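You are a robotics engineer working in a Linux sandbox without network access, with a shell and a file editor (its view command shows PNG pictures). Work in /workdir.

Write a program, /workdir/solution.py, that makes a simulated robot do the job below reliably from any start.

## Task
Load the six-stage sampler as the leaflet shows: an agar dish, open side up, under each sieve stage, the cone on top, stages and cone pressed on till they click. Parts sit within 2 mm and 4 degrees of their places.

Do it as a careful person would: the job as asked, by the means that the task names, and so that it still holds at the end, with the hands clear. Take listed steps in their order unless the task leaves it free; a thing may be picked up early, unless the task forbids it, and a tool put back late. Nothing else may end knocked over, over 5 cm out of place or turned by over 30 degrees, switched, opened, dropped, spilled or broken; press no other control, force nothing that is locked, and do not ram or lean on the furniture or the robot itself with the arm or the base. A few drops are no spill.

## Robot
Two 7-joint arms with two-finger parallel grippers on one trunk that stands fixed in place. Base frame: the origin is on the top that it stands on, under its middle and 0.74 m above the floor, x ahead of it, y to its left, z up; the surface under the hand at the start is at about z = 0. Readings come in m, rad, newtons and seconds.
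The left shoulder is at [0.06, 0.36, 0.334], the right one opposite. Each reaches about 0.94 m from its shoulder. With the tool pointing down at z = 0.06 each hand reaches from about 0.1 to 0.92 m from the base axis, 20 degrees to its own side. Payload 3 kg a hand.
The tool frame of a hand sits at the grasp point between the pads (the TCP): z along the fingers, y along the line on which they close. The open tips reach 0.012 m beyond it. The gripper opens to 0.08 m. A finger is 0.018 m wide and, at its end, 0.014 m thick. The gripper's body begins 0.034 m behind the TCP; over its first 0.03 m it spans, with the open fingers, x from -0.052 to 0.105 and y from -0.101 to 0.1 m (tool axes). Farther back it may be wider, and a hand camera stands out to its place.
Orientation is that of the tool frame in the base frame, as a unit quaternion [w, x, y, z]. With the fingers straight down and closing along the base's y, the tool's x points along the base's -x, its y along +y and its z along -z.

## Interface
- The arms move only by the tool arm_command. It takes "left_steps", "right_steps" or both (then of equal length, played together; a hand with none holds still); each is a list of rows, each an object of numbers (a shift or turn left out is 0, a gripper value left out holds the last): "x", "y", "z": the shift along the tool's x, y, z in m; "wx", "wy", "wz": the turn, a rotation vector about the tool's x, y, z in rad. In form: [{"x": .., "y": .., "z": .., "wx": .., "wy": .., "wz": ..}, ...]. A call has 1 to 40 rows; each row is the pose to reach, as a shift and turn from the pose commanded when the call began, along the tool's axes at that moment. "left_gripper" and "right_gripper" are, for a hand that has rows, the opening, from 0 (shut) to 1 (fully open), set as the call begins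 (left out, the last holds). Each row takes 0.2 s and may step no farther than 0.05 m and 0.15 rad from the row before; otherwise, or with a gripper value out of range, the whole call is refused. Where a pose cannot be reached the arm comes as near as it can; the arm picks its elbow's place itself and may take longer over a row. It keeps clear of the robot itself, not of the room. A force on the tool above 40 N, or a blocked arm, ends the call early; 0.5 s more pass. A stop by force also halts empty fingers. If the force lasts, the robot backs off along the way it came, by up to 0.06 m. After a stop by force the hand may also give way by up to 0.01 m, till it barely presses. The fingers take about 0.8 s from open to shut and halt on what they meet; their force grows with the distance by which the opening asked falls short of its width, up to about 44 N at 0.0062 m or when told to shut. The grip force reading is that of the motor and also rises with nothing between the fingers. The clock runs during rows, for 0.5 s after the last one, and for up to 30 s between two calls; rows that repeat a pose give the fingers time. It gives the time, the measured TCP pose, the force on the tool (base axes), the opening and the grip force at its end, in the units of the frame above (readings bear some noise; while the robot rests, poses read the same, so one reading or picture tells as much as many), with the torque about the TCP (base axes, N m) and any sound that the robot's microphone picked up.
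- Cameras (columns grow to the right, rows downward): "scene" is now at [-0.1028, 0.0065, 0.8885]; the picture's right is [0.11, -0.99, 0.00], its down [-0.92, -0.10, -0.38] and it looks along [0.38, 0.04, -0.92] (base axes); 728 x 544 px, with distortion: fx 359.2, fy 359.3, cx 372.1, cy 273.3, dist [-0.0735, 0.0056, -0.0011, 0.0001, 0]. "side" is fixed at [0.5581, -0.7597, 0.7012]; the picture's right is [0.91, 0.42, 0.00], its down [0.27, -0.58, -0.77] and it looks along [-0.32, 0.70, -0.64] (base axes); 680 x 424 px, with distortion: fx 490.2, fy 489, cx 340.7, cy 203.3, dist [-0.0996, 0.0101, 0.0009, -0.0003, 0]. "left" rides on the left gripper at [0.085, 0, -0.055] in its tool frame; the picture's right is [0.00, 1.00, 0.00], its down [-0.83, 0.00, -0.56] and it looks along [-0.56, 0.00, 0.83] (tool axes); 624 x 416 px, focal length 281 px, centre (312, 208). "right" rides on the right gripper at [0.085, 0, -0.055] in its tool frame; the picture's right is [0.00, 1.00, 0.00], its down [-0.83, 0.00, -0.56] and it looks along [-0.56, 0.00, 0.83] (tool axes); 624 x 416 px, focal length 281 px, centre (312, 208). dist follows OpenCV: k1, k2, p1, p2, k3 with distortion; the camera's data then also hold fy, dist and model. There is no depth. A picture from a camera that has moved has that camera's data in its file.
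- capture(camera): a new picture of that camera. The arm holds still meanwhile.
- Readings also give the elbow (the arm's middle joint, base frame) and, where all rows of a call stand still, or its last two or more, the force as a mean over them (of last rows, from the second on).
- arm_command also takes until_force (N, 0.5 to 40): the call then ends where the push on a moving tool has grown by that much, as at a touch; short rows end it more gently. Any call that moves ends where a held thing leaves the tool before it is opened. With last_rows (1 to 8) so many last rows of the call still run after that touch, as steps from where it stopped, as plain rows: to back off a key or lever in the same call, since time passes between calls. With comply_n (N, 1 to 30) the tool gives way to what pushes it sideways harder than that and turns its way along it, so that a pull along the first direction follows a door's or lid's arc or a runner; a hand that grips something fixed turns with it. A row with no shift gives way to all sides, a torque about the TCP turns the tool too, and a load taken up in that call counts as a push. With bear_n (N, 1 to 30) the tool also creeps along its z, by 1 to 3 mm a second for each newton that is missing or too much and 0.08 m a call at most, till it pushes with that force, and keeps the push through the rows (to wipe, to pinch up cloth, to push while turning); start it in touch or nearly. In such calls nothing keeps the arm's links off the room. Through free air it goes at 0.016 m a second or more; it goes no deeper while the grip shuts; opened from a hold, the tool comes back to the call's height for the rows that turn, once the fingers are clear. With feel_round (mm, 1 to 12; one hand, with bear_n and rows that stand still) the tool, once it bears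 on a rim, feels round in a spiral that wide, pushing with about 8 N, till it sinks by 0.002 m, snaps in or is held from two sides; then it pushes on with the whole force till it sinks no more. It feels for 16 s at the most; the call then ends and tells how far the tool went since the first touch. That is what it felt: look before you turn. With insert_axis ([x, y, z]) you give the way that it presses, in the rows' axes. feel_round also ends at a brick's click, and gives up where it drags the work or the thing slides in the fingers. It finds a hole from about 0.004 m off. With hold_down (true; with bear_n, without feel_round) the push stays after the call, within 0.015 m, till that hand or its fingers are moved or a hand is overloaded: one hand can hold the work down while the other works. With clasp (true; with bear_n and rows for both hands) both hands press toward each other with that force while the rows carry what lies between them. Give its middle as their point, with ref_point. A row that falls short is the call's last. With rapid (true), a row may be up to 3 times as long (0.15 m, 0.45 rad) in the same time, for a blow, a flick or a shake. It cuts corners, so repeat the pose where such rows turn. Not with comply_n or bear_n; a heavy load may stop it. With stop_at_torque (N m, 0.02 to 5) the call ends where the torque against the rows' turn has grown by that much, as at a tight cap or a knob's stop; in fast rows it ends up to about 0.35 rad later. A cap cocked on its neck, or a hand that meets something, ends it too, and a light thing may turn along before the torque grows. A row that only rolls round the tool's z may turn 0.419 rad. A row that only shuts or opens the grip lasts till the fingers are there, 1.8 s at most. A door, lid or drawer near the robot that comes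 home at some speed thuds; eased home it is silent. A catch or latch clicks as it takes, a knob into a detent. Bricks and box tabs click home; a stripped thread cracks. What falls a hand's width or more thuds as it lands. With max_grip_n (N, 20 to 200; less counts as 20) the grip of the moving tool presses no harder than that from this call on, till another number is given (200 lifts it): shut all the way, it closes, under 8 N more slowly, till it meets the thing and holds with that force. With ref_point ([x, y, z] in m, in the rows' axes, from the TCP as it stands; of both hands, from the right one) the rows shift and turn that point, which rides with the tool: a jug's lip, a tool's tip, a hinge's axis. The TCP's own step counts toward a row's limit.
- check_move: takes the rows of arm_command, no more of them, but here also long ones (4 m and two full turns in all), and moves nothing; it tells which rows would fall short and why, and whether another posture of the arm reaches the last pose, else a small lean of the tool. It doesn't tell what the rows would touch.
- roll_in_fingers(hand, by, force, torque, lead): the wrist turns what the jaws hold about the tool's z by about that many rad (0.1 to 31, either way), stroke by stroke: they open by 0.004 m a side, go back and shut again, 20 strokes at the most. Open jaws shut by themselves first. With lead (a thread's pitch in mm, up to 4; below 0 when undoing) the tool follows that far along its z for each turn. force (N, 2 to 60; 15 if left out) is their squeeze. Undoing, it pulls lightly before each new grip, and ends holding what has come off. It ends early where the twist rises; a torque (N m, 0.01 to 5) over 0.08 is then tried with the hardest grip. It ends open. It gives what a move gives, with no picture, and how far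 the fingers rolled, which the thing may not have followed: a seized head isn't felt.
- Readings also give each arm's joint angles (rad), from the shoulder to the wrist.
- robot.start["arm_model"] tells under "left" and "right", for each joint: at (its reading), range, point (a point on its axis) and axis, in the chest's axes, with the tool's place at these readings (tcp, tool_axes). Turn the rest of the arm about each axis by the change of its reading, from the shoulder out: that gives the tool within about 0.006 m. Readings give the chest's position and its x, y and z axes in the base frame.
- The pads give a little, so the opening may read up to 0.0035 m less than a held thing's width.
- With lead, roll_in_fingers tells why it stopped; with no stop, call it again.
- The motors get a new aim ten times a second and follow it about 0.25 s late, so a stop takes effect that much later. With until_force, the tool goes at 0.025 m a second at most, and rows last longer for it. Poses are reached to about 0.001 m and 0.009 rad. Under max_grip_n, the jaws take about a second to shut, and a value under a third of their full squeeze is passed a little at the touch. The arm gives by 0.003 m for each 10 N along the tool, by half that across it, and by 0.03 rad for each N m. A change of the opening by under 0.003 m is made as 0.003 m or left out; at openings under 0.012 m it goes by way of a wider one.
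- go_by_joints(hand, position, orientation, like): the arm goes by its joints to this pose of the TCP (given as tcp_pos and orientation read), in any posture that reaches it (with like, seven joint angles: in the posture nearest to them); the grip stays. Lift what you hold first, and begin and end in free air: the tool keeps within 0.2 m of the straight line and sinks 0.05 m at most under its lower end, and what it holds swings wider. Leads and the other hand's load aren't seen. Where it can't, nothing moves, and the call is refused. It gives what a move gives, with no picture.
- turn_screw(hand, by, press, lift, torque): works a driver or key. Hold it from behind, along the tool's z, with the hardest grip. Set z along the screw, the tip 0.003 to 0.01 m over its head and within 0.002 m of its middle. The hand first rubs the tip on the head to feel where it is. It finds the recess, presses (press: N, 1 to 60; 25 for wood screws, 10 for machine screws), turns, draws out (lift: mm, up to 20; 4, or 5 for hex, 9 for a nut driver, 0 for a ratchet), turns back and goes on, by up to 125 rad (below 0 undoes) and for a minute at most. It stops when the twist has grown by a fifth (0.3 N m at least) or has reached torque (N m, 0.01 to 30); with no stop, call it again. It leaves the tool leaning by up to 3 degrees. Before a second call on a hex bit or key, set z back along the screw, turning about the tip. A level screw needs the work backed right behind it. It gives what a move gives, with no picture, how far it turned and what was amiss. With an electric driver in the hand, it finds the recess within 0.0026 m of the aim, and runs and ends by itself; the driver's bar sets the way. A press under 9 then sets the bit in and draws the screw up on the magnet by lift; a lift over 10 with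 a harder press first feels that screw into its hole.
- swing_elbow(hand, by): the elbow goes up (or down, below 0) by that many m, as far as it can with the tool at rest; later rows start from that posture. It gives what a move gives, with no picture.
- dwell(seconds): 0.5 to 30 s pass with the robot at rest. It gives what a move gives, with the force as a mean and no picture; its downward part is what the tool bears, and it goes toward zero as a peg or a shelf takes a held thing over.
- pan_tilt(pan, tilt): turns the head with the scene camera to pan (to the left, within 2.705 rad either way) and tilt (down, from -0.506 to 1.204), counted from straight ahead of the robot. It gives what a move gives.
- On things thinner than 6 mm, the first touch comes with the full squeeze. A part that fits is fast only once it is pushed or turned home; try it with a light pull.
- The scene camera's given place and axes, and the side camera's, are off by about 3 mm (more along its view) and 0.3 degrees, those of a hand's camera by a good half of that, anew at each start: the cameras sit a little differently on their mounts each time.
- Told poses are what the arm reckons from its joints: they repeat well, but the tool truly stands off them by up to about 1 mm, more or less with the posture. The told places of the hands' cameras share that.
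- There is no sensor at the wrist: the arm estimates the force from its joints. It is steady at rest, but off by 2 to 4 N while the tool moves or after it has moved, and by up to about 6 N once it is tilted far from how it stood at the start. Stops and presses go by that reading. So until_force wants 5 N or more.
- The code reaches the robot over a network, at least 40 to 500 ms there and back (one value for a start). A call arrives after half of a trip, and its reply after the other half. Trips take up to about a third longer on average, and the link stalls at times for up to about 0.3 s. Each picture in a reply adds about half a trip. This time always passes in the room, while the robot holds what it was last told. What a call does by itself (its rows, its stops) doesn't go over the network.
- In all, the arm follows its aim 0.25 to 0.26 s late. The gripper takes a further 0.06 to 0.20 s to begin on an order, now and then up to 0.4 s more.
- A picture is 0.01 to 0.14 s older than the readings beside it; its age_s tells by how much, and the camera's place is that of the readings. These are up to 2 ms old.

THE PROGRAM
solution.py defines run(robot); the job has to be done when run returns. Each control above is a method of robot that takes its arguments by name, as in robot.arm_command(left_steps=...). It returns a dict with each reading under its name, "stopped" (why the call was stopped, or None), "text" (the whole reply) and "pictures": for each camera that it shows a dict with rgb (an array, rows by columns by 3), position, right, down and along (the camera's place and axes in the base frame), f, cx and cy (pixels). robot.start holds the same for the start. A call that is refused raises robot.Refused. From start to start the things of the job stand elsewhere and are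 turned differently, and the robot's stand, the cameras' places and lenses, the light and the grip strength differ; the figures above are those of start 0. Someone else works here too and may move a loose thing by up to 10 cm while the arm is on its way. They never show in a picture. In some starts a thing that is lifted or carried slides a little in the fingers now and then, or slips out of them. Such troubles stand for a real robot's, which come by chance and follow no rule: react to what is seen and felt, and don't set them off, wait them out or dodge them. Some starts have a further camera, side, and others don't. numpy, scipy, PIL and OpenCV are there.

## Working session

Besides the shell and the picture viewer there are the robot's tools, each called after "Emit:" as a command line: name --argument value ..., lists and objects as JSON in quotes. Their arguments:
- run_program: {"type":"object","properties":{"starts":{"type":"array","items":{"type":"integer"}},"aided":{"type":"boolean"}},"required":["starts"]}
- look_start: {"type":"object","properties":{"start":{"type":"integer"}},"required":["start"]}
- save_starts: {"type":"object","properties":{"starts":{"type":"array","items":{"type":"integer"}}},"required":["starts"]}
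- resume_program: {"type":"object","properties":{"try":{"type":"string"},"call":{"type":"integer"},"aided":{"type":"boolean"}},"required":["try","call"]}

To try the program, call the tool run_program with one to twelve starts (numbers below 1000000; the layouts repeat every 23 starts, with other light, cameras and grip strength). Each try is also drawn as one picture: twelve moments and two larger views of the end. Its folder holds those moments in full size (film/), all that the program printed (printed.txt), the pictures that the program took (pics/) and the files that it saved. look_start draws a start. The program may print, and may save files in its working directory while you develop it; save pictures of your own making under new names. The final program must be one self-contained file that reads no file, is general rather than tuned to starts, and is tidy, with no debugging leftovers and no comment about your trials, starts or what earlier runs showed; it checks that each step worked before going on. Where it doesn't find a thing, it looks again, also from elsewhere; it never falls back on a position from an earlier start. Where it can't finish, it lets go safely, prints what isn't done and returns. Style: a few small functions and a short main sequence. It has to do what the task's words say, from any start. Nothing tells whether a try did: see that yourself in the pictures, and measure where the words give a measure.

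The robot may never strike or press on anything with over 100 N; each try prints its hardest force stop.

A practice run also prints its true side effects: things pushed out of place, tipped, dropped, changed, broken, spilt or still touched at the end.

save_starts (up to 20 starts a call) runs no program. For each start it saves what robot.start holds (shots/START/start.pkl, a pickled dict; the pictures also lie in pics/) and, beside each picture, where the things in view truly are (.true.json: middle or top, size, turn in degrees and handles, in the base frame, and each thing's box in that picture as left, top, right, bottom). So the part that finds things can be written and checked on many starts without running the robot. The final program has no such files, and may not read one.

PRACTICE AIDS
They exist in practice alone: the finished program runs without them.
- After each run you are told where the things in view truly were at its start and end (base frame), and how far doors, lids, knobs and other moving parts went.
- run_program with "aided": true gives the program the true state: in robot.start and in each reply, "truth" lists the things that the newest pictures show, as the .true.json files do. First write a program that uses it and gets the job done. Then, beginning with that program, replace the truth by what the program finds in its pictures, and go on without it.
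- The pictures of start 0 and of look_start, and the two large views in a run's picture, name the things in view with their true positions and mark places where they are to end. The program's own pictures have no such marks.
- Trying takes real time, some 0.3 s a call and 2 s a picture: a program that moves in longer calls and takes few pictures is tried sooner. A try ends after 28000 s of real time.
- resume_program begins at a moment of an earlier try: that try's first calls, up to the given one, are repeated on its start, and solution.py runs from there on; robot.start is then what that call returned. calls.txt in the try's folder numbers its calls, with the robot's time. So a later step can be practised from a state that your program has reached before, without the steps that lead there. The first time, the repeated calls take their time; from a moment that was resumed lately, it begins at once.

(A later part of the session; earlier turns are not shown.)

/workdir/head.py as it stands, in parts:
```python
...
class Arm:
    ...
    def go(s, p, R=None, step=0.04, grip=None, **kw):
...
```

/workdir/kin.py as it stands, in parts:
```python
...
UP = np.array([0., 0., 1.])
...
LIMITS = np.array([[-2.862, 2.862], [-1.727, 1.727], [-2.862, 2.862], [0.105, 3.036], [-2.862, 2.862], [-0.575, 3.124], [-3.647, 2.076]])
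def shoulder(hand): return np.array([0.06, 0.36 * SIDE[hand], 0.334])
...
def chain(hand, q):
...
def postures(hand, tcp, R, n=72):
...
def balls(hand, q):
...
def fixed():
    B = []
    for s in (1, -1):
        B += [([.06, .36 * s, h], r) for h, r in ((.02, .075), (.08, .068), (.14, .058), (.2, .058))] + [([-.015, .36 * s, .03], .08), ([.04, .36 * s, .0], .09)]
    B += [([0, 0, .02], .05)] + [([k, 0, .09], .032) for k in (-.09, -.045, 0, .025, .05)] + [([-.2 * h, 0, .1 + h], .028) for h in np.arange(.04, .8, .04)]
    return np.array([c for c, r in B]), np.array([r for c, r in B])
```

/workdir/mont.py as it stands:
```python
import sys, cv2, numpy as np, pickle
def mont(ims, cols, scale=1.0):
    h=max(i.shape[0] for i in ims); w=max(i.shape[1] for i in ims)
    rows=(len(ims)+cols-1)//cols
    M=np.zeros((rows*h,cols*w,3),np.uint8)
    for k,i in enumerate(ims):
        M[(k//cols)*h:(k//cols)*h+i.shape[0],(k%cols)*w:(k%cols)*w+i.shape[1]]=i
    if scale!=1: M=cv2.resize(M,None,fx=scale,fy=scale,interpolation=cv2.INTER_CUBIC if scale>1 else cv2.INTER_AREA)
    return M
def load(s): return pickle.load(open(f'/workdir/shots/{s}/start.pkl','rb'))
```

View /workdir/v/e1.png

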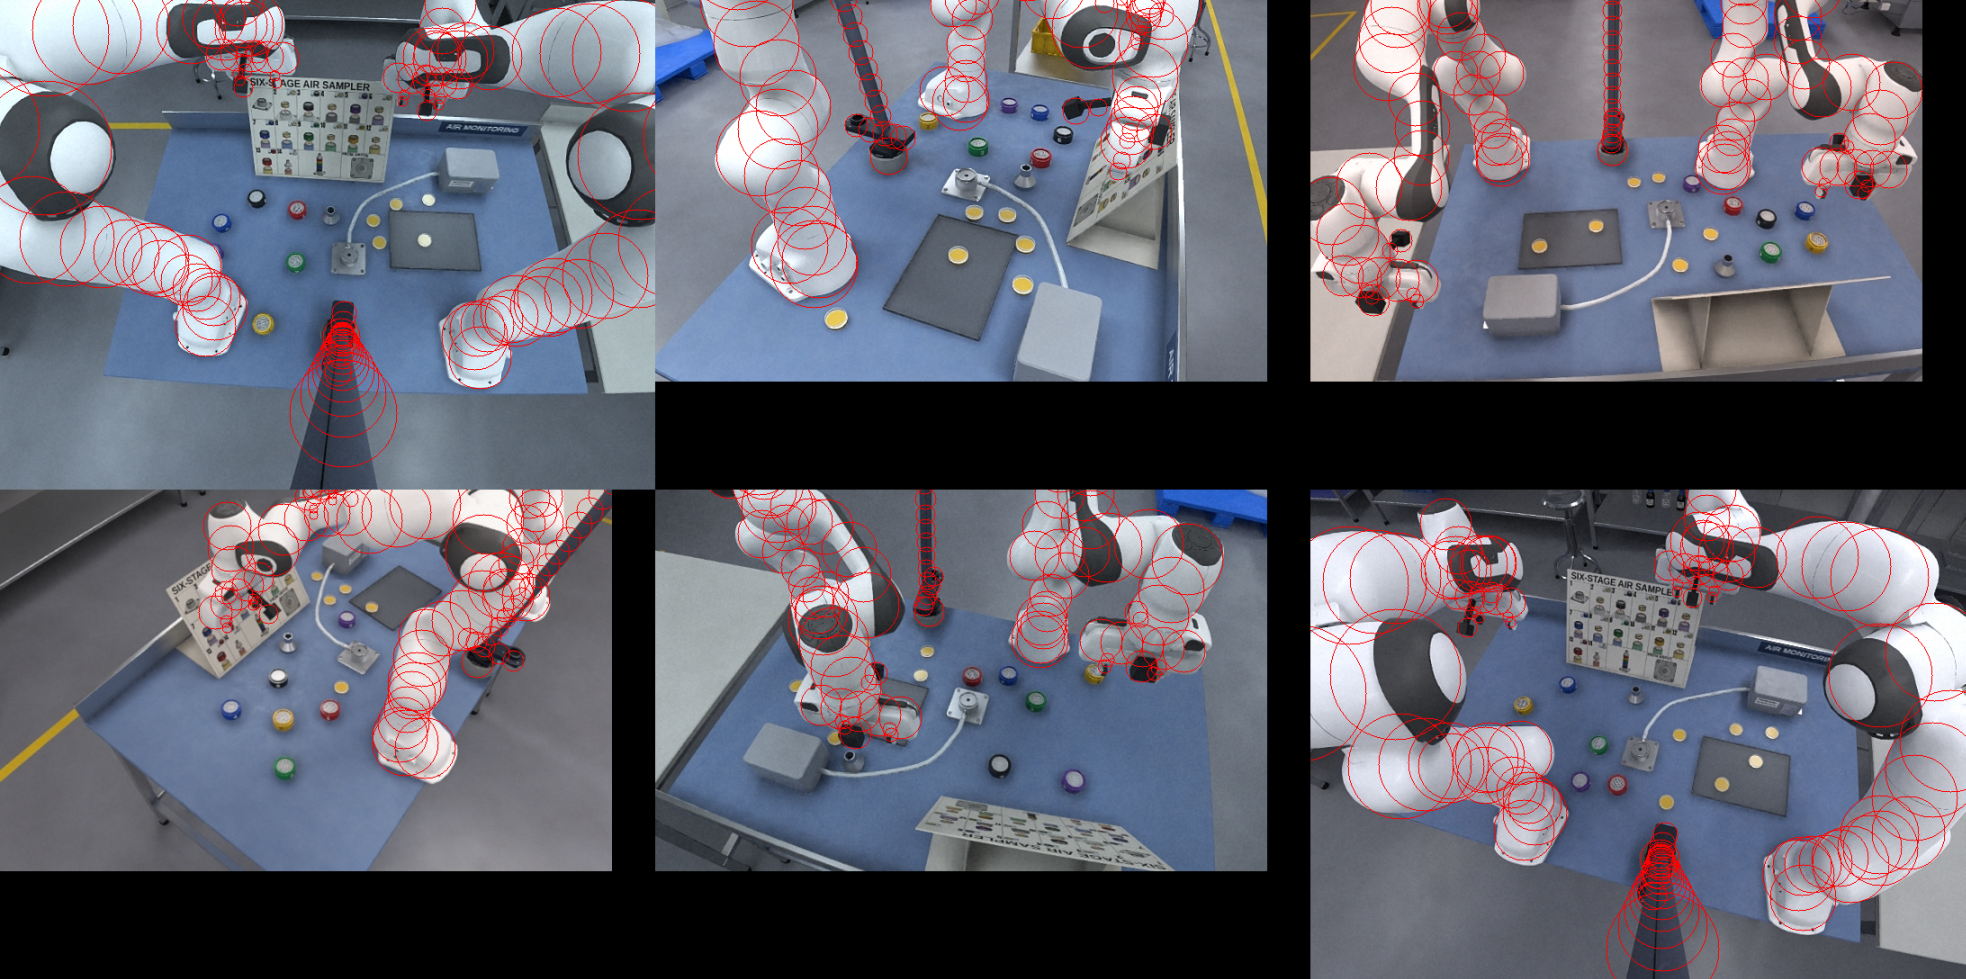

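```bash
cd /workdir; cat > cmp1.py <<'E'
from mont import *; from geo import *; from kin import *
import glob
pics,out=pickle.load(open(glob.glob('runs/005*/explore3.pkl')[0],'rb'))
def down(yaw, pitch=0.0): return (Rot.from_euler('z', yaw) * Rot.from_euler('y', np.pi + pitch)).as_matrix()
def gap(A,B):
    a,ra=A; b,rb=B
    if b.ndim==2: b=b[None]
    return (np.linalg.norm(a[:,:,None]-b[:,None],axis=-1)-ra[:,None]-rb).min((1,2))
def selfgap(h,Q,other=None):
    G=balls(h,Q); F=fixed(); d={}
    for k in ('el','fo','wr','ha'): d[k+'-fix']=gap(G[k],F)
    for k in ('wr','ha'):
        d[k+'-sh']=gap(G[k],G['sh']); d[k+'-up']=gap(G[k],G['up'])
    d['fo-sh']=gap(G['fo'],G['sh'])
    d['ha-fo']=gap(G['ha'],G['fo'])+0.03
    for k in ('el','fo','wr'): d[k+'-tab']=(G[k][0][...,2]-G[k][1]).min(1)
    if other is not None:
        O=balls('left' if h=='right' else 'right',other); O=(np.hstack([c for c,r in O.values()])[0],np.hstack([r for c,r in O.values()]))
        for k in ('el','fo','wr','ha'): d[k+'-oth']=gap(G[k],O)
    return d
if __name__=='__main__':
  res=[]
  for h,xy,lean,yaw,t in out:
    if h=='right' and xy!=(0.107,0.015): continue
    Q=postures(h,np.array([*xy,0.02]),down(np.radians(yaw),lean),180)
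    ok='no clear' not in t
    if len(Q)==0: res.append((-1,ok,'none',xy)); continue
    d=selfgap(h,Q); M=np.array(list(d.values())); m=M.min(0); i=m.argmax()
    res.append((m[i],ok,list(d)[M[:,i].argmin()],xy))
  res.sort()
  for lo in np.arange(-0.03,0.07,0.005):
    r=[x for x in res if lo<=x[0]<lo+0.005]
    print(round(lo,3),'ok:',[x[2] for x in r if x[1]][:14],'NO:',[x[2] for x in r if not x[1]][:14])
E
python3 cmp1.py | tr -d "',"
```

```text
-0.03 ok: [ha-fix ha-fix ha-fix ha-fix ha-fix ha-fix ha-fix ha-fix ha-fix ha-fix ha-fix ha-fix] NO: [ha-fix ha-fix ha-fix ha-fix ha-fix ha-fix ha-fix ha-fix ha-fix ha-fix]
-0.025 ok: [] NO: [ha-fix ha-fix ha-fix ha-fix ha-fix ha-fix ha-fix ha-fix ha-fix ha-fix ha-fix ha-fix]
-0.02 ok: [] NO: [ha-fix ha-fix ha-fix ha-fix ha-fix ha-fix ha-fix ha-fix ha-fix ha-fix ha-fix ha-fix ha-fix ha-fix]
-0.015 ok: [ha-fix ha-fix ha-fix ha-fix] NO: [ha-fix ha-fix ha-fix ha-fix ha-fix]
-0.01 ok: [ha-fix ha-fix ha-fix ha-fix] NO: [ha-fix ha-fix ha-fix ha-fix ha-fix ha-fix ha-fix ha-fix ha-fix ha-fix ha-fix ha-fix ha-fix ha-fix]
-0.005 ok: [ha-fix ha-fix ha-fix ha-fix] NO: [ha-fix ha-fix ha-fix ha-fix ha-fix ha-fix ha-fix ha-fix ha-fix]
0.0 ok: [wr-sh] NO: [ha-fix ha-fix ha-fix ha-fix ha-fix wr-sh ha-fix]
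0.005 ok: [] NO: [ha-fix ha-fix ha-fix wr-fix ha-fix ha-fix ha-fix fo-fix]
0.01 ok: [] NO: [ha-fix ha-fix ha-fix ha-fix ha-fix ha-fix]
0.015 ok: [wr-sh wr-sh] NO: [ha-fix ha-fix ha-fix ha-fix ha-fix ha-fix ha-fix ha-fix ha-fix ha-fix ha-fix]
0.02 ok: [ha-fix ha-fix wr-sh ha-fix ha-fix] NO: [ha-fix ha-fix ha-fix ha-fix wr-fix ha-fix ha-fix ha-fix ha-fix ha-fix]
0.025 ok: [ha-fix ha-fix ha-fix ha-fix ha-fix ha-fix ha-fix] NO: [ha-fix ha-fix ha-fix ha-fix ha-fix ha-fix]
0.03 ok: [ha-fix ha-fix ha-fix ha-fix ha-fix ha-fix ha-fix ha-fix] NO: [ha-fix]
0.035 ok: [ha-fix ha-fix] NO: [ha-fix ha-fix]
0.04 ok: [ha-fix ha-fix ha-fix ha-fix ha-fix ha-fix ha-fix] NO: []
0.045 ok: [ha-fix ha-fix ha-fix ha-fix ha-fix] NO: []
0.05 ok: [ha-fix ha-fix ha-fix] NO: []
0.055 ok: [ha-fix ha-fix ha-fix ha-fix ha-fix ha-fix] NO: []
0.06 ok: [] NO: []
0.065 ok: [ha-fix ha-fix ha-fix ha-fix ha-fix ha-fix] NO: []
```

```bash
cd /workdir; cat > cmp2.py <<'E'
from cmp1 import *
for h,xy,lean,yaw,t in out:
    if h=='right' and xy!=(0.107,0.015): continue
    Q=postures(h,np.array([*xy,0.02]),down(np.radians(yaw),lean),180)
    ok='no clear' not in t
    if len(Q)==0: continue
    d=selfgap(h,Q); M=np.array(list(d.values())); m=M.min(0); i=m.argmax()
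    if (ok and m[i]<0.018) or (not ok and m[i]>0.024): print(h,xy,lean,yaw,ok,round(m[i],3),list(d)[M[:,i].argmin()],Q[i].round(1) if not ok else '', 'direct' if 'every' in t else '')
E
python3 cmp2.py
```

```text
left (0.191, 0.393) -0.35 -150 False 0.027 ha-fix [ 0.2  0.6 -0.7  2.8 -2.1 -0.4 -1.1] 
left (0.191, 0.393) -0.35 180 False 0.027 ha-fix [-0.7  0.6  0.8  2.8  2.1 -0.4  1.1] 
left (0.1, 0.553) 0.35 -150 False 0.029 ha-fix [ 2.2 -0.2  2.8  3.   2.3  0.4  0. ] 
left (0.1, 0.553) 0.35 -120 True 0.017 wr-sh  
left (0.1, 0.553) 0.35 -90 True 0.003 wr-sh  
left (0.1, 0.553) -0.35 120 False 0.034 ha-fix [-1.6  0.2  0.1  3.  -2.5  0.4 -3.1] 
left (0.107, 0.015) 0 -150 True -0.028 ha-fix  
left (0.107, 0.015) 0 -120 True -0.026 ha-fix  
left (0.107, 0.015) 0 -30 True -0.026 ha-fix  
left (0.107, 0.015) 0 60 True -0.026 ha-fix  
left (0.107, 0.015) 0 150 True -0.026 ha-fix  
left (0.107, 0.015) 0 180 True -0.028 ha-fix  
left (0.107, 0.015) 0.35 -30 True -0.005 ha-fix  
left (0.107, 0.015) 0.35 0 True -0.031 ha-fix  
left (0.107, 0.015) 0.35 30 True -0.031 ha-fix  
left (0.107, 0.015) 0.35 60 True -0.004 ha-fix  
left (0.107, 0.015) -0.35 -150 True -0.013 ha-fix  
left (0.107, 0.015) -0.35 -120 True -0.009 ha-fix  
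left (0.107, 0.015) -0.35 -30 True -0.047 ha-fix  
left (0.107, 0.015) -0.35 150 True -0.009 ha-fix  
left (0.107, 0.015) -0.35 180 True -0.013 ha-fix  
left (0.213, 0.363) 0 -150 False 0.029 ha-fix [ 0.6  0.3 -0.3  3.   2.5  0.1  1.6] 
left (0.213, 0.363) 0 150 False 0.028 ha-fix [-2.4 -0.3  2.8  3.   2.4  0.1  0.6] 
left (0.2, 0.506) 0 60 False 0.029 ha-fix [-0.1  0.3 -0.3  2.9  2.1  0.1 -1.4] 
left (0.2, 0.506) 0.35 -120 True 0.016 wr-sh  
left (0.2, 0.506) 0.35 -60 False 0.025 ha-fix [-1.1  0.2  0.2  3.  -2.   0.4  0. ] 
left (0.2, 0.506) 0.35 180 False 0.035 ha-fix [-0.6  0.2 -0.1  3.   2.4  0.4 -0. ] 
left (0.2, 0.506) -0.35 -30 False 0.025 ha-fix [-0.8  0.2  0.   3.   1.9  0.3 -3.2] 
left (0.2, 0.506) -0.35 90 False 0.037 ha-fix [-1.1  0.2  0.2  3.  -2.4  0.4 -3.2] 
right (0.107, 0.015) 0 -150 True -0.028 ha-fix  
right (0.107, 0.015) 0 -120 True -0.026 ha-fix  
right (0.107, 0.015) 0 -30 True -0.026 ha-fix  direct
right (0.107, 0.015) 0 60 True -0.026 ha-fix  direct
right (0.107, 0.015) 0 150 True -0.026 ha-fix  direct
right (0.107, 0.015) 0 180 True -0.028 ha-fix  direct
right (0.107, 0.015) 0.35 -30 True -0.005 ha-fix  direct
right (0.107, 0.015) 0.35 0 True -0.031 ha-fix  direct
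right (0.107, 0.015) 0.35 30 True -0.031 ha-fix  direct
right (0.107, 0.015) 0.35 60 True -0.004 ha-fix  direct
right (0.107, 0.015) 0.35 150 True -0.047 ha-fix  direct
right (0.107, 0.015) -0.35 -150 True -0.013 ha-fix  
right (0.107, 0.015) -0.35 -120 True -0.009 ha-fix  
right (0.107, 0.015) -0.35 150 True -0.009 ha-fix  direct
right (0.107, 0.015) -0.35 180 True -0.013 ha-fix  direct
```

```bash
cd /workdir; cat > cmp3.py <<'E'
from cmp1 import *
import json
def things(s):
    T={}
    for f in glob.glob(f'shots/{s}/pics/*.true.json'):
        for t in json.load(open(f))['things']: T[tuple(t['centre'])]=t
    return list(T.values())
if __name__=='__main__':
  away={'left':np.array([-1.2,-0.3,0,2.0,0,1.4,0]),'right':np.array([-1.2,-0.3,0,2.0,0,1.4,0])}
  for s in range(23):
    for t in things(s):
        if t['name'] in('leaflet','dish tray'): continue
        c=np.array(t['centre']); h0='left' if c[1]>0 else 'right'; d=np.linalg.norm(c[:2]-shoulder(h0)[:2])
        if d>0.2: continue
        z={'sieve stage':0.02,'small agar dish':0.019,'inlet cone':0.046}[t['name']]
        line=f"{s} {t['name'][-5:]} {c[:2]} d={d:.3f}"
        for h in (h0,'left' if h0=='right' else 'right'):
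            line+=' | '+h[0]
            for lean in (0,-0.3,-0.5,-0.7,0.3):
                best=(-1,0,0)
                for yaw in range(-165,181,15):
                    Q=postures(h,np.array([*c[:2],z]),down(np.radians(yaw),lean),48)
                    if len(Q)==0: continue
                    m=np.array(list(selfgap(h,Q,away[h]).values())).min(0); i=m.argmax()
                    if m[i]>best[0]: best=(m[i],yaw,Q[i])
                line+=' %4d'%(best[0]*1000) if best[0]>-1 else '    -'
        print(line)
E
python3 cmp3.py
```

```text
0  dish [ 0.166 -0.45 ] d=0.139 | r   13   28   39   51   11 | l    -  -25   -3    5  -25
0 stage [0.191 0.393] d=0.135 | l   11   25   36   48   13 | r  -10   15   30   30   11
0 stage [0.007 0.207] d=0.162 | l   24   39   37   28   18 | r   16   28   37   28   18
2 stage [0.128 0.249] d=0.130 | l    7   20   31   39    6 | r    2   20   31   39    6
2 stage [0.213 0.363] d=0.153 | l   28   43   53   66   28 | r    9   43   53   66   15
3 stage [0.207 0.287] d=0.164 | l   38   54   65   77   35 | r   12   54   65   77   35
4  dish [ 0.122 -0.227] d=0.147 | r   21   37   47   58   18 | l   20   37   47   58   18
4 stage [0.197 0.282] d=0.158 | l   33   48   58   71   32 | r    7   48   58   71   32
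6 stage [0.157 0.261] d=0.139 | l   15   29   39   52   16 | r    0   29   39   52   16
7  dish [ 0.153 -0.217] d=0.171 | r   45   60   71   78   41 | l   33   60   71   78   41
8 stage [0.259 0.353] d=0.199 | l   73   89   95   80   69 | r   40   79   95   80   55
9  dish [ 0.148 -0.27 ] d=0.126 | r    2   16   26   39    5 | l   -8   16   26   39    5
9 stage [0.215 0.308] d=0.163 | l   38   53   64   77   34 | r   11   53   64   77   34
9  cone [0.166 0.206] d=0.187 | l   62   79   61   91   61 | r   35   79   90   91   61
10 stage [0.174 0.234] d=0.170 | l   44   60   70   80   41 | r   25   60   70   80   41
10 stage [0.1   0.553] d=0.197 | l   69   85   95   80   65 | r    -    -    -    -    -
11 stage [0.201 0.219] d=0.199 | l   71   89   95   80   71 | r   49   89   95   80   71
11  cone [0.234 0.341] d=0.175 | l   50   67   64   88   49 | r   12   67   78   88   41
12 stage [0.183 0.266] d=0.155 | l   28   44   55   66   22 | r    7   44   55   66   22
13 stage [0.201 0.279] d=0.163 | l   37   53   63   76   37 | r   11   53   63   76   37
13 stage [0.152 0.526] d=0.190 | l   63   80   90   80   61 | r    -    -    -    -    -
14  dish [ 0.111 -0.198] d=0.170 | r   44   59   68   64   40 | l   44   59   70   64   40
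14 stage [0.172 0.298] d=0.128 | l    4   18   28   41    7 | r  -14   18   28   41    7
15 stage [0.232 0.323] d=0.176 | l   50   65   76   80   46 | r   22   65   76   80   46
16 stage [0.171 0.259] d=0.150 | l   25   40   51   62   23 | r    6   40   51   62   23
17 stage [0.171 0.281] d=0.136 | l   10   27   37   49    8 | r   -7   27   37   49    8
18 stage [0.103 0.207] d=0.159 | l   34   49   59   63   32 | r   34   49   59   63   32
19 stage [0.243 0.289] d=0.196 | l   69   85   95   80   62 | r   39   85   95   80   62
19  cone [0.086 0.196] d=0.166 | l   41   57   56   60   38 | r   41   57   65   60   41
21  dish [ 0.127 -0.188] d=0.185 | r   58   72   73   65   50 | l   55   70   73   65   50
21 stage [0.256 0.398] d=0.200 | l   73   89   95   80   67 | r   13   58   82   80   44
22 stage [0.215 0.376] d=0.156 | l   29   45   56   68   24 | r   11   43   54   56   21
22 stage [0.22  0.288] d=0.175 | l   49   64   76   80   43 | r   21   64   76   80   43
22  cone [0.06  0.224] d=0.136 | l   14   29   40   42   19 | r   14   29   40   42   19
```

```bash
cd /workdir; cat > cmp4.py <<'E'
from cmp1 import *
away={'left':np.array([-1.2,-0.3,0,2.0,0,1.4,0]),'right':np.array([-1.2,-0.3,0,2.0,0,1.4,0])}
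np.set_printoptions(linewidth=200,suppress=True)
for c in ([0.172,0.298],[0.191,0.393]):
  az=np.degrees(np.arctan2(c[1]-.36,c[0]-.06)); print(c,az)
  for h in ('left','right'):
   for lean in (-0.5,0.5,0.7,0.9):
    for dy in (0,25,-25):
        yaw=az+(0 if lean>0 else 180)+dy
        Q=postures(h,np.array([*c,0.024]),down(np.radians(yaw),lean),360)
        if len(Q)==0: continue
        d=selfgap(h,Q,away[h]); M=np.array(list(d.values())); m=M.min(0)
        good=Q[m>m.max()-0.002]; marg=np.minimum(good-LIMITS[:,0],LIMITS[:,1]-good).min(1)
        print(h,lean,dy,len(Q),round(m.max(),3),list(d)[M[:,m.argmax()].argmin()],len(good),good[marg.argmax()].round(2),marg.max().round(2))
E
python3 cmp4.py
```

```text
[0.172, 0.298] -28.967660646064036
left -0.5 0 92 0.029 ha-fix 92 [ 0.79  0.61 -0.37  2.63 -2.75 -0.47 -0.47] 0.11
left -0.5 25 107 0.027 ha-fix 107 [ 0.4   0.59 -0.19  2.65 -2.73 -0.45 -0.28] 0.13
left -0.5 -25 125 0.027 ha-fix 125 [ 0.61  0.59  0.19  2.65  2.73 -0.45  0.28] 0.13
left 0.5 0 44 -0.001 ha-fix 44 [ 0.22  0.61  0.37  2.63  2.75 -0.47 -2.67] 0.11
left 0.5 25 73 0.005 ha-fix 73 [ 0.4   0.59 -0.19  2.65 -2.73 -0.45 -3.42] 0.13
left 0.5 -25 65 0.005 ha-fix 65 [ 0.61  0.59  0.19  2.65  2.73 -0.45 -2.86] 0.13
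left 0.7 0 162 0.02 ha-fix 72 [ 2.09  0.74 -1.07  2.94  1.07  1.07 -0.73] 0.1
left 0.7 25 126 0.023 ha-fix 50 [ 1.94  0.79 -1.12  2.94  1.21  1.22 -0.63] 0.1
left 0.7 -25 119 0.023 ha-fix 41 [-0.4  -1.47  2.08  2.91  1.42  1.67 -1.1 ] 0.13
left 0.9 0 209 0.04 ha-fix 167 [-1.28  1.4   1.08  2.76 -1.23  1.76  0.94] 0.28
left 0.9 25 212 0.027 ha-fix 190 [-1.57  1.42  1.04  2.79 -1.21  1.66  1.08] 0.25
left 0.9 -25 203 0.027 ha-fix 149 [-1.04  1.39  1.11  2.77 -1.3   1.88  0.8 ] 0.27
right -0.5 0 153 0.029 ha-fix 113 [ 1.03  0.84  0.34  1.76  0.5   0.52 -1.82] 0.89
right -0.5 25 125 0.027 ha-fix 72 [ 0.89  0.96  0.49  1.6   0.11  0.8  -1.94] 0.77
right -0.5 -25 205 0.027 ha-fix 162 [ 1.17  0.79  0.26  1.86  0.83  0.27 -1.66] 0.84
right 0.5 0 124 -0.001 ha-fix 99 [1.33 0.81 0.01 1.73 0.85 0.64 1.13] 0.92
right 0.5 25 125 0.005 ha-fix 90 [1.15 0.89 0.19 1.58 0.46 0.86 1.01] 0.84
right 0.5 -25 135 0.005 ha-fix 103 [ 1.5   0.78 -0.11  1.81  1.21  0.44  1.29] 0.78
right 0.7 0 152 0.02 ha-fix 123 [ 1.29  0.83 -0.    1.71  1.11  0.78  0.91] 0.9
right 0.7 25 120 0.023 ha-fix 89 [1.09 0.95 0.2  1.5  0.61 1.01 0.89] 0.78
right 0.7 -25 217 0.023 ha-fix 169 [1.19 0.79 0.21 1.82 1.39 0.39 0.96] 0.93
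right 0.9 0 148 0.04 ha-fix 116 [ 1.25  0.87 -0.02  1.68  1.28  0.95  0.75] 0.86
right 0.9 25 106 0.027 ha-fix 88 [1.19 1.02 0.02 1.38 0.89 1.26 0.75] 0.71
right 0.9 -25 341 0.027 ha-fix 245 [ 1.33  0.79 -0.02  1.83  1.77  0.68  0.68] 0.94
[0.191, 0.393] 14.139108311650517
left -0.5 0 88 0.036 ha-fix 80 [-0.53  0.62  0.36  2.61  2.76 -0.48  0.45] 0.09
left -0.5 25 97 0.034 ha-fix 97 [-0.91  0.65  0.54  2.63  2.74 -0.46  0.7 ] 0.11
left -0.5 -25 110 0.034 ha-fix 110 [ 0.42  0.65 -0.54  2.63 -2.74 -0.46 -0.7 ] 0.11
left 0.5 0 76 0.005 ha-fix 64 [-0.53  0.62  0.36  2.61  2.76 -0.48 -2.69] 0.09
left 0.5 25 84 0.011 ha-fix 84 [-0.91  0.65  0.54  2.63  2.74 -0.46 -2.44] 0.11
left 0.5 -25 52 0.011 ha-fix 52 [-0.14  0.59  0.19  2.63  2.74 -0.46 -2.88] 0.11
left 0.7 0 202 0.026 ha-fix 134 [ 1.67  1.4  -1.13  2.87  1.39  1.71 -0.93] 0.16
left 0.7 25 155 0.029 ha-fix 77 [ 1.52  1.5  -1.14  2.89  1.51  1.93 -0.75] 0.15
left 0.7 -25 160 0.029 ha-fix 86 [ 1.74  1.06 -1.08  2.92  1.21  1.25 -1.01] 0.12
left 0.9 0 215 0.047 ha-fix 211 [ 1.52  1.4  -1.09  2.74  1.22  1.77 -0.94] 0.3
left 0.9 25 210 0.034 ha-fix 210 [ 1.29  1.41 -1.12  2.75  1.3   1.9  -0.8 ] 0.29
left 0.9 -25 218 0.034 ha-fix 202 [-1.78  1.41  1.12  2.75 -1.3   1.9   0.8 ] 0.29
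right -0.5 -25 78 0.034 ha-fix 6 [ 0.73  1.6   1.23  0.98 -0.88  1.17 -1.45] 0.13
right 0.5 -25 78 0.011 ha-fix 30 [ 0.91  1.32  0.71  1.02 -0.23  1.02  1.48] 0.41
right 0.7 -25 65 0.029 ha-fix 34 [0.95 1.35 0.61 0.93 0.1  1.1  1.29] 0.38
right 0.9 -25 48 0.034 ha-fix 42 [1.16 1.39 0.1  0.72 0.8  1.34 1.06] 0.34
```

```bash
cd /workdir; cat kin.py > solution.py; cat >> solution.py <<'E'
import pickle
from scipy.spatial.transform import Rotation as Rot
def down(yaw, pitch=0.0): return (Rot.from_euler('z', yaw) * Rot.from_euler('y', np.pi + pitch)).as_matrix()
def gap(A,B):
    a,ra=A; b,rb=B
    if b.ndim==2: b=b[None]
    return (np.linalg.norm(a[:,:,None]-b[:,None],axis=-1)-ra[:,None]-rb).min((1,2))
def selfgap(h,Q,other=None):
    G=balls(h,Q); F=fixed(); d={}
    for k in ('el','fo','wr','ha'): d[k+'-fix']=gap(G[k],F)
    for k in ('wr','ha'):
        d[k+'-sh']=gap(G[k],G['sh']); d[k+'-up']=gap(G[k],G['up'])
    d['fo-sh']=gap(G['fo'],G['sh'])
    for k in ('el','fo','wr'): d[k+'-tab']=(G[k][0][...,2]-G[k][1]).min(1)
    if other is not None:
        O=balls('left' if h=='right' else 'right',other); O=(np.hstack([c for c,r in O.values()])[0],np.hstack([r for c,r in O.values()]))
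        for k in ('el','fo','wr','ha'): d[k+'-oth']=gap(G[k],O)
    return d
def run(robot):
    def goq(h,q):
        a,E,W,T,R=chain(h,q); qq=Rot.from_matrix(R[0]).as_quat()
        try: rep=robot.go_by_joints(hand=h,position=T[0].tolist(),orientation=[qq[3],*qq[:3]],like=[float(v) for v in q])
        except robot.Refused as e: print('refused',e); return None
        print('  go',h,np.round(q,2),'->',np.round(np.array(rep[h+'_joint angles'])-q,2),rep['time_s'],rep['stopped'],{k:v for k,v in rep.items() if k not in robot.start and 'allow' not in k and k!='truth'})
        return rep
    home=np.array([0,-0.5,0,2.3,0,1.34,0]); away=np.array([-1.2,-0.3,0,2.0,0,1.4,0])
    goq('right',away); goq('left',home)
    S=shoulder('left')*[1,1,0]
    for h,azs in (('left',(-100,-60,-30,15)),('right',(-60,-30))):
      for az in np.radians(azs):
        e=np.array([np.cos(az),np.sin(az),0])
        for lean in (-0.5,-0.25,0,0.9):
            R=down(az+(0 if lean>0 else np.pi),lean)
            Q=postures(h,S+0.145*e+0.024*UP,R,360)
            if len(Q)==0: print(h,np.degrees(az),lean,'no IK'); continue
            d=selfgap(h,Q,away); m=np.array([v for k,v in d.items() if k!='ha-fix']).min(0)
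            marg=np.minimum(Q-LIMITS[:,0],LIMITS[:,1]-Q).min(1)
            q=Q[(np.minimum(m,0.05)*10+np.minimum(marg,0.2)-0.01*np.abs(Q-home).sum(1)).argmax()]
            p0=S+0.175*e+0.07*UP
            Q=postures(h,p0,R,720)
            if len(Q)==0: print(h,np.degrees(az),lean,'no IK pre'); continue
            q0=Q[np.abs(Q-q).sum(1).argmin()]
            print(h,round(np.degrees(az)),lean,q.round(2))
            if goq(h,q0) is None: continue
            ds=np.arange(0.165,0.10,-0.003)
            rows=[dict(zip('xyz',map(float,R.T@(S+d*e+0.024*UP-p0)))) for d in ds]
            t=robot.check_move(**{h+'_steps':rows})['text']
            import re
            k=re.search(r'row (\d+)',t); dd=ds[int(k.group(1))-1] if k else 0.1
            Q=postures(h,S+dd*e+0.024*UP,R,720); g={}
            if len(Q): g={k:round(float(v[0]),3) for k,v in selfgap(h,Q[np.abs(Q-q).sum(1).argmin()][None],away).items() if v[0]<0.045}
            print('  first short d',round(dd,3),g,t[t.find('('):][:90])
            goq(h,home)
      goq('left',away); goq('right',home)
E
```

```text
(no output)
```

Emit:
run_program --starts '[7]' --aided true

```text
start 7: the program ran to its end; ended at 158 s after 66 calls; force stops 0; side effects: none; picture: runs/006_start7/film.png
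truly, at the start (base frame, m): small agar dish middle [0.142, -0.128, 0.007], turned 158.0 degrees; small agar dish middle [0.248, -0.058, 0.007], turned -27.0 degrees; small agar dish middle [0.153, -0.217, 0.007], turned 155.0 degrees; small agar dish middle [0.304, -0.149, 0.011], turned 81.0 degrees; small agar dish middle [0.316, -0.253, 0.011], turned -10.0 degrees; small agar dish middle [0.416, -0.285, 0.011], turned -89.0 degrees; sieve stage middle [0.483, 0.506, 0.015], turned -157.0 degrees; sieve stage middle [0.457, 0.414, 0.015], turned 94.0 degrees; sieve stage middle [0.376, 0.188, 0.015], turned -108.0 degrees; sieve stage middle [0.543, 0.395, 0.015], turned 41.0 degrees; sieve stage middle [0.467, 0.222, 0.015], turned -109.0 degrees; sieve stage middle [0.532, 0.302, 0.015], turned -169.0 degrees; inlet cone middle [0.442, 0.078, 0.026], turned -134.0 degrees; leaflet middle [0.7, 0.207, 0.133], turned -100.0 degrees; dish tray middle [0.368, -0.175, 0.005], turned -101.0 degrees
truly, at the end (base frame, m): small agar dish middle [0.142, -0.128, 0.007], turned 158.0 degrees; small agar dish middle [0.248, -0.058, 0.007], turned -27.0 degrees; small agar dish middle [0.153, -0.217, 0.007], turned 155.0 degrees; small agar dish middle [0.304, -0.149, 0.011], turned 81.0 degrees; small agar dish middle [0.316, -0.253, 0.011], turned -10.0 degrees; small agar dish middle [0.416, -0.285, 0.011], turned -89.0 degrees; sieve stage middle [0.483, 0.506, 0.015], turned -157.0 degrees; sieve stage middle [0.457, 0.414, 0.015], turned 94.0 degrees; sieve stage middle [0.376, 0.188, 0.015], turned -108.0 degrees; sieve stage middle [0.543, 0.395, 0.015], turned 41.0 degrees; sieve stage middle [0.467, 0.222, 0.015], turned -109.0 degrees; sieve stage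 middle [0.532, 0.302, 0.015], turned -169.0 degrees; inlet cone middle [0.442, 0.078, 0.026], turned -134.0 degrees
.003 m and 0.0 rad; no clear postur
  go right [ 0.   -0.5   0.    2.3   0.    1.34  0.  ] -> [ 0.  0. -0. -0.  0.  0.  0.] 121.8 None {}
right -60 0 [ 1.45  0.66 -0.    2.    0.    0.48 -0.65]
  go right [ 1.42  0.51 -0.01  2.12  0.01  0.52 -0.68] -> [-0.03  0.    0.03 -0.   -0.03  0.    0.02] 125.1 None {}
  first short d 0.153 {'ha-fix': 0.023, 'wr-oth': 0.019} (row 5: the arm would meet the robot's body; short by 0.004 m and 0.0 rad; no clear postur
  go right [ 0.   -0.5   0.    2.3   0.    1.34  0.  ] -> [ 0.   -0.   -0.01  0.    0.   -0.    0.  ] 128.6 None {}
right -60 0.9 [1.36 0.66 0.01 2.08 2.08 0.63 0.45]
  go right [1.32 0.5  0.02 2.21 2.01 0.63 0.51] -> [ 0.02 -0.   -0.03  0.    0.01  0.01  0.  ] 132.3 None {}
  first short d 0.12 {'ha-fix': 0.031} (row 16: the arm would meet the robot's body; short by 0.006 m and 0.0 rad; no clear postu
  go right [ 0.   -0.5   0.    2.3   0.    1.34  0.  ] -> [ 0.  0. -0.  0.  0.  0.  0.] 136.3 None {}
right -30 -0.5 [ 0.71  0.94  0.64  1.82 -0.01  0.45 -1.5 ]
  go right [ 0.6   0.84  0.7   1.88 -0.01  0.52 -1.51] -> [-0.02  0.01  0.02 -0.   -0.03  0.    0.02] 139.5 None {}
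  first short d 0.123 {'ha-fix': 0.024} (row 15: the arm would meet the robot's body; short by 0.006 m and 0.0 rad; no clear postu
  go right [ 0.   -0.5   0.    2.3   0.    1.34  0.  ] -> [-0.  0.  0. -0.  0.  0.  0.] 142.9 None {}
right -30 -0.25 [ 1.02  0.82  0.34  1.79 -0.    0.51 -1.36]
  go right [ 0.93  0.71  0.39  1.86 -0.    0.57 -1.39] -> [-0.02  0.    0.02  0.   -0.03 -0.    0.02] 146.0 None {}
  first short d 0.141 {'ha-fix': 0.026} (row 9: the arm would meet the robot's body; short by 0.003 m and 0.0 rad; no clear postur
  go right [ 0.   -0.5   0.    2.3   0.    1.34  0.  ] -> [ 0.02 -0.   -0.02  0.   -0.    0.    0.01] 149.4 None {}
right -30 0 [ 1.38  0.79 -0.    1.74  0.    0.61 -1.24]
refused it found no way there; nothing moved
right -30 0.9 [1.14 0.86 0.09 1.71 1.22 0.89 0.75]
  go right [1.14 0.74 0.02 1.78 1.2  0.97 0.78] -> [ 0.    0.   -0.   -0.    0.    0.01 -0.  ] 152.7 None {}
  first short d 0.12 {'ha-fix': 0.033} (row 16: the arm would meet the robot's body; short by 0.006 m and 0.0 rad; no clear postu
  go right [ 0.   -0.5   0.    2.3   0.    1.34  0.  ] -> [ 0. -0. -0.  0. -0. -0.  0.] 156.0 None {}
  go left [-1.2 -0.3  0.   2.   0.   1.4  0. ] -> [ 0.01  0.   -0.01  0.    0.    0.   -0.  ] 157.0 None {}
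  go right [ 0.   -0.5   0.    2.3   0.    1.34  0.  ] -> [ 0.  0. -0. -0. -0.  0.  0.] 158.0 None {}
```

```bash
cd /workdir; grep -v '0.   -0.5   0.    2.3' runs/006*/printed.txt | sed 's/  */ /g' | cut -c1-200
```

```text
 go right [-1.2 -0.3 0. 2. 0. 1.4 0. ] -> [-0. 0. -0. 0. 0. 0. -0.01] 3.5 None {}
left -100 -0.5 [ 2.02 0.62 -0.34 2.58 -2.78 -0.5 -0.42]
refused it found no way there; nothing moved
left -100 -0.25 [-1.02 -0.44 2.53 2.84 -2.32 -0.27 -1.05]
 go left [-0.54 -0.45 2.11 2.77 -2.4 -0.51 -0.9 ] -> [ 0.04 -0.03 -0.05 0.01 0.05 -0.02 -0.06] 10.9 None {}
 first short d 0.135 {'ha-fix': 0.02} (row 11: the arm would meet the robot's body; short by 0.006 m and 0.0 rad; no clear postu
left -100 0 [ 1.42 0.26 0.08 2.94 -2.76 0.06 -0.63]
 go left [ 2.14 0.11 -0.53 2.88 -2.84 -0.18 -0.43] -> [-0.04 -0.01 0.05 0. -0.04 0. 0.05] 22.3 None {}
 first short d 0.15 {'ha-fix': 0.02} (row 6: the arm would meet the robot's body; short by 0.004 m and 0.0 rad; no clear postur
left -100 0.9 [ 1.26 0.36 0.39 2.84 -0.23 0.9 0.17]
refused it found no way there; nothing moved
left -60 -0.5 [ 0.77 0.62 0.34 2.58 2.78 -0.5 0.42]
refused it found no way there; nothing moved
left -60 -0.25 [ 0.84 0.43 0.36 2.77 2.66 -0.24 0.63]
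 go left [ 0.64 0.31 0.49 2.71 2.84 -0.43 0.38] -> [-0.03 0. 0.04 0.01 -0.03 0. 0.03] 33.2 None {}
 first short d 0.141 {'ha-fix': 0.026} (row 9: the arm would meet the robot's body; short by 0.003 m and 0.0 rad; no clear postur
left -60 0 [ 0.72 0.26 0.08 2.94 -2.76 0.06 -0.63]
 go left [ 1.44 0.11 -0.53 2.88 -2.84 -0.18 -0.43] -> [-0.06 -0. 0.07 -0. -0.04 -0. 0.05] 43.0 None {}
 first short d 0.153 {'ha-fix': 0.023} (row 5: the arm would meet the robot's body; short by 0.004 m and 0.0 rad; no clear postur
left -60 0.9 [ 0.56 0.36 0.39 2.84 -0.23 0.9 0.17]
 go left [ 0.58 0.19 0.43 2.8 -0.09 1.08 0.08] -> [-0.01 0. 0.01 -0. -0. 0. 0. ] 50.2 None {}
 first short d 0.12 {'ha-fix': 0.031} (row 16: the arm would meet the robot's body; short by 0.006 m and 0.0 rad; no clear postu
left -30 -0.5 [ 0.25 0.62 0.34 2.58 2.78 -0.5 0.42]
refused it found no way there; nothing moved
left -30 -0.25 [ 0.32 0.43 0.36 2.77 2.66 -0.24 0.63]
 go left [ 0.12 0.31 0.49 2.71 2.84 -0.43 0.38] -> [-0.01 0. 0.02 0. -0.02 -0. 0.02] 57.8 None {}
 first short d 0.138 {'ha-fix': 0.023} (row 10: the arm would meet the robot's body; short by 0.006 m and 0.0 rad; no clear postu
left -30 0 [ 0.2 0.26 0.08 2.94 -2.76 0.06 -0.63]
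 go left [ 0.92 0.11 -0.53 2.88 -2.84 -0.18 -0.43] -> [ 0.02 0. -0.02 -0. -0. -0.01 0. ] 67.7 None {}
 first short d 0.153 {'ha-fix': 0.023} (row 5: the arm would meet the robot's body; short by 0.003 m and 0.0 rad; no clear postur
left -30 0.9 [ 0.04 0.36 0.39 2.84 -0.23 0.9 0.17]
 go left [ 0.06 0.19 0.43 2.8 -0.09 1.08 0.08] -> [ 0.02 0. -0.02 -0. -0. 0. 0. ] 74.8 None {}
 first short d 0.12 {'ha-fix': 0.033} (row 16: the arm would meet the robot's body; short by 0.005 m and 0.0 rad; no clear postu
left 15 -0.5 [ 0.02 0.62 -0.34 2.58 -2.78 -0.5 -0.42]
refused it found no way there; nothing moved
left 15 -0.25 [-0.05 0.43 -0.36 2.77 -2.66 -0.24 -0.63]
 go left [ 0.14 0.31 -0.49 2.71 -2.84 -0.43 -0.38] -> [ 0.05 0.01 -0.06 0. 0.04 -0. -0.05] 83.2 None {}
 first short d 0.135 {'ha-fix': 0.02} (row 11: the arm would meet the robot's body; short by 0.004 m and 0.0 rad; no clear postu
left 15 0 [-0.59 0.26 0.08 2.94 -2.76 0.06 -0.63]
 go left [ 0.14 0.11 -0.53 2.88 -2.84 -0.18 -0.43] -> [-0.02 -0. 0.02 0. -0. 0. -0. ] 94.0 None {}
 first short d 0.147 {'wr-fix': 0.043, 'ha-fix': 0.017} (row 7: the arm would meet the robot's body; short by 0.005 m and 0.0 rad; no clear postur
left 15 0.9 [-0.26 0.32 -0. 2.84 0. 0.88 -0. ]
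 go left [-0.26 0.17 -0. 2.8 0. 1.07 -0. ] -> [ 0.02 0. -0.02 0. 0. 0. -0. ] 101.5 None {}
 first short d 0.117 {'ha-fix': 0.03} (row 17: the arm would meet the robot's body; short by 0.004 m and 0.0 rad; no clear postu
 go left [-1.2 -0.3 0. 2. 0. 1.4 0. ] -> [ 0.01 0. -0.01 0. 0. 0. -0. ] 107.0 None {}
right -60 -0.5 [ 0.81 0.79 0.57 2.2 0. -0.08 -0.93]
 go right [ 0.65 0.65 0.69 2.33 -0.01 -0.04 -0.93] -> [-0. 0. -0.01 -0. -0.09 0. 0.08] 112.9 None {}
 first short d 0.123 {'ha-fix': 0.024} (row 15: the arm would meet the robot's body; short by 0.006 m and 0.0 rad; no clear postu
right -60 -0.25 [ 1.14 0.67 0.27 2.12 0. 0.18 -0.75]
 go right [ 1.03 0.52 0.35 2.24 0.01 0.23 -0.78] -> [-0.01 0. 0.01 0. -0.04 -0. 0.03] 118.8 None {}
 first short d 0.141 {'ha-fix': 0.026} (row 9: the arm would meet the robot's body; short by 0.003 m and 0.0 rad; no clear postur
right -60 0 [ 1.45 0.66 -0. 2. 0. 0.48 -0.65]
 go right [ 1.42 0.51 -0.01 2.12 0.01 0.52 -0.68] -> [-0.03 0. 0.03 -0. -0.03 0. 0.02] 125.1 None {}
 first short d 0.153 {'ha-fix': 0.023, 'wr-oth': 0.019} (row 5: the arm would meet the robot's body; short by 0.004 m and 0.0 rad; no clear postur
right -60 0.9 [1.36 0.66 0.01 2.08 2.08 0.63 0.45]
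 go right [1.32 0.5 0.02 2.21 2.01 0.63 0.51] -> [ 0.02 -0. -0.03 0. 0.01 0.01 0. ] 132.3 None {}
 first short d 0.12 {'ha-fix': 0.031} (row 16: the arm would meet the robot's body; short by 0.006 m and 0.0 rad; no clear postu
right -30 -0.5 [ 0.71 0.94 0.64 1.82 -0.01 0.45 -1.5 ]
 go right [ 0.6 0.84 0.7 1.88 -0.01 0.52 -1.51] -> [-0.02 0.01 0.02 -0. -0.03 0. 0.02] 139.5 None {}
 first short d 0.123 {'ha-fix': 0.024} (row 15: the arm would meet the robot's body; short by 0.006 m and 0.0 rad; no clear postu
right -30 -0.25 [ 1.02 0.82 0.34 1.79 -0. 0.51 -1.36]
 go right [ 0.93 0.71 0.39 1.86 -0. 0.57 -1.39] -> [-0.02 0. 0.02 0. -0.03 -0. 0.02] 146.0 None {}
 first short d 0.141 {'ha-fix': 0.026} (row 9: the arm would meet the robot's body; short by 0.003 m and 0.0 rad; no clear postur
right -30 0 [ 1.38 0.79 -0. 1.74 0. 0.61 -1.24]
refused it found no way there; nothing moved
right -30 0.9 [1.14 0.86 0.09 1.71 1.22 0.89 0.75]
 go right [1.14 0.74 0.02 1.78 1.2 0.97 0.78] -> [ 0. 0. -0. -0. 0. 0.01 -0. ] 152.7 None {}
 first short d 0.12 {'ha-fix': 0.033} (row 16: the arm would meet the robot's body; short by 0.006 m and 0.0 rad; no clear postu
 go left [-1.2 -0.3 0. 2. 0. 1.4 0. ] -> [ 0.01 0. -0.01 0. 0. 0. -0. ] 157.0 None {}
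```

```bash
cd /workdir; cat head.py | grep -v "print(s.n" > solution.py; cat >> solution.py <<'E'
def run(robot):
    L, Rr = Arm(robot, 'left'), Arm(robot, 'right')
    pics = []
    def shot(c):
        rep = robot.capture(camera=c); pics.append((c, rep['pictures'][c], rep.get('truth')))
    L.go([L.p[0] - 0.03, L.p[1], 0.45]); Rr.go([Rr.p[0] - 0.03, Rr.p[1], 0.45])
    L.go([0.39, 0.46, 0.44], down(0, 0.6)); Rr.go([0.40, -0.28, 0.44], down(0, 0.6))
    robot.pan_tilt(pan=0.15, tilt=1.15)
    shot('left'); shot('right'); shot('scene')
    pickle.dump((pics, Rr.rep['left_joint angles'], Rr.rep['right_joint angles']), open('survey.pkl', 'wb'))
    if abs(robot.start['head pan, tilt'][0] - 0.536) < 0.03:
        for pan in (1.4, -1.2):
            robot.pan_tilt(pan=pan, tilt=0.6); shot('scene')
E
```

```text
(no output)
```

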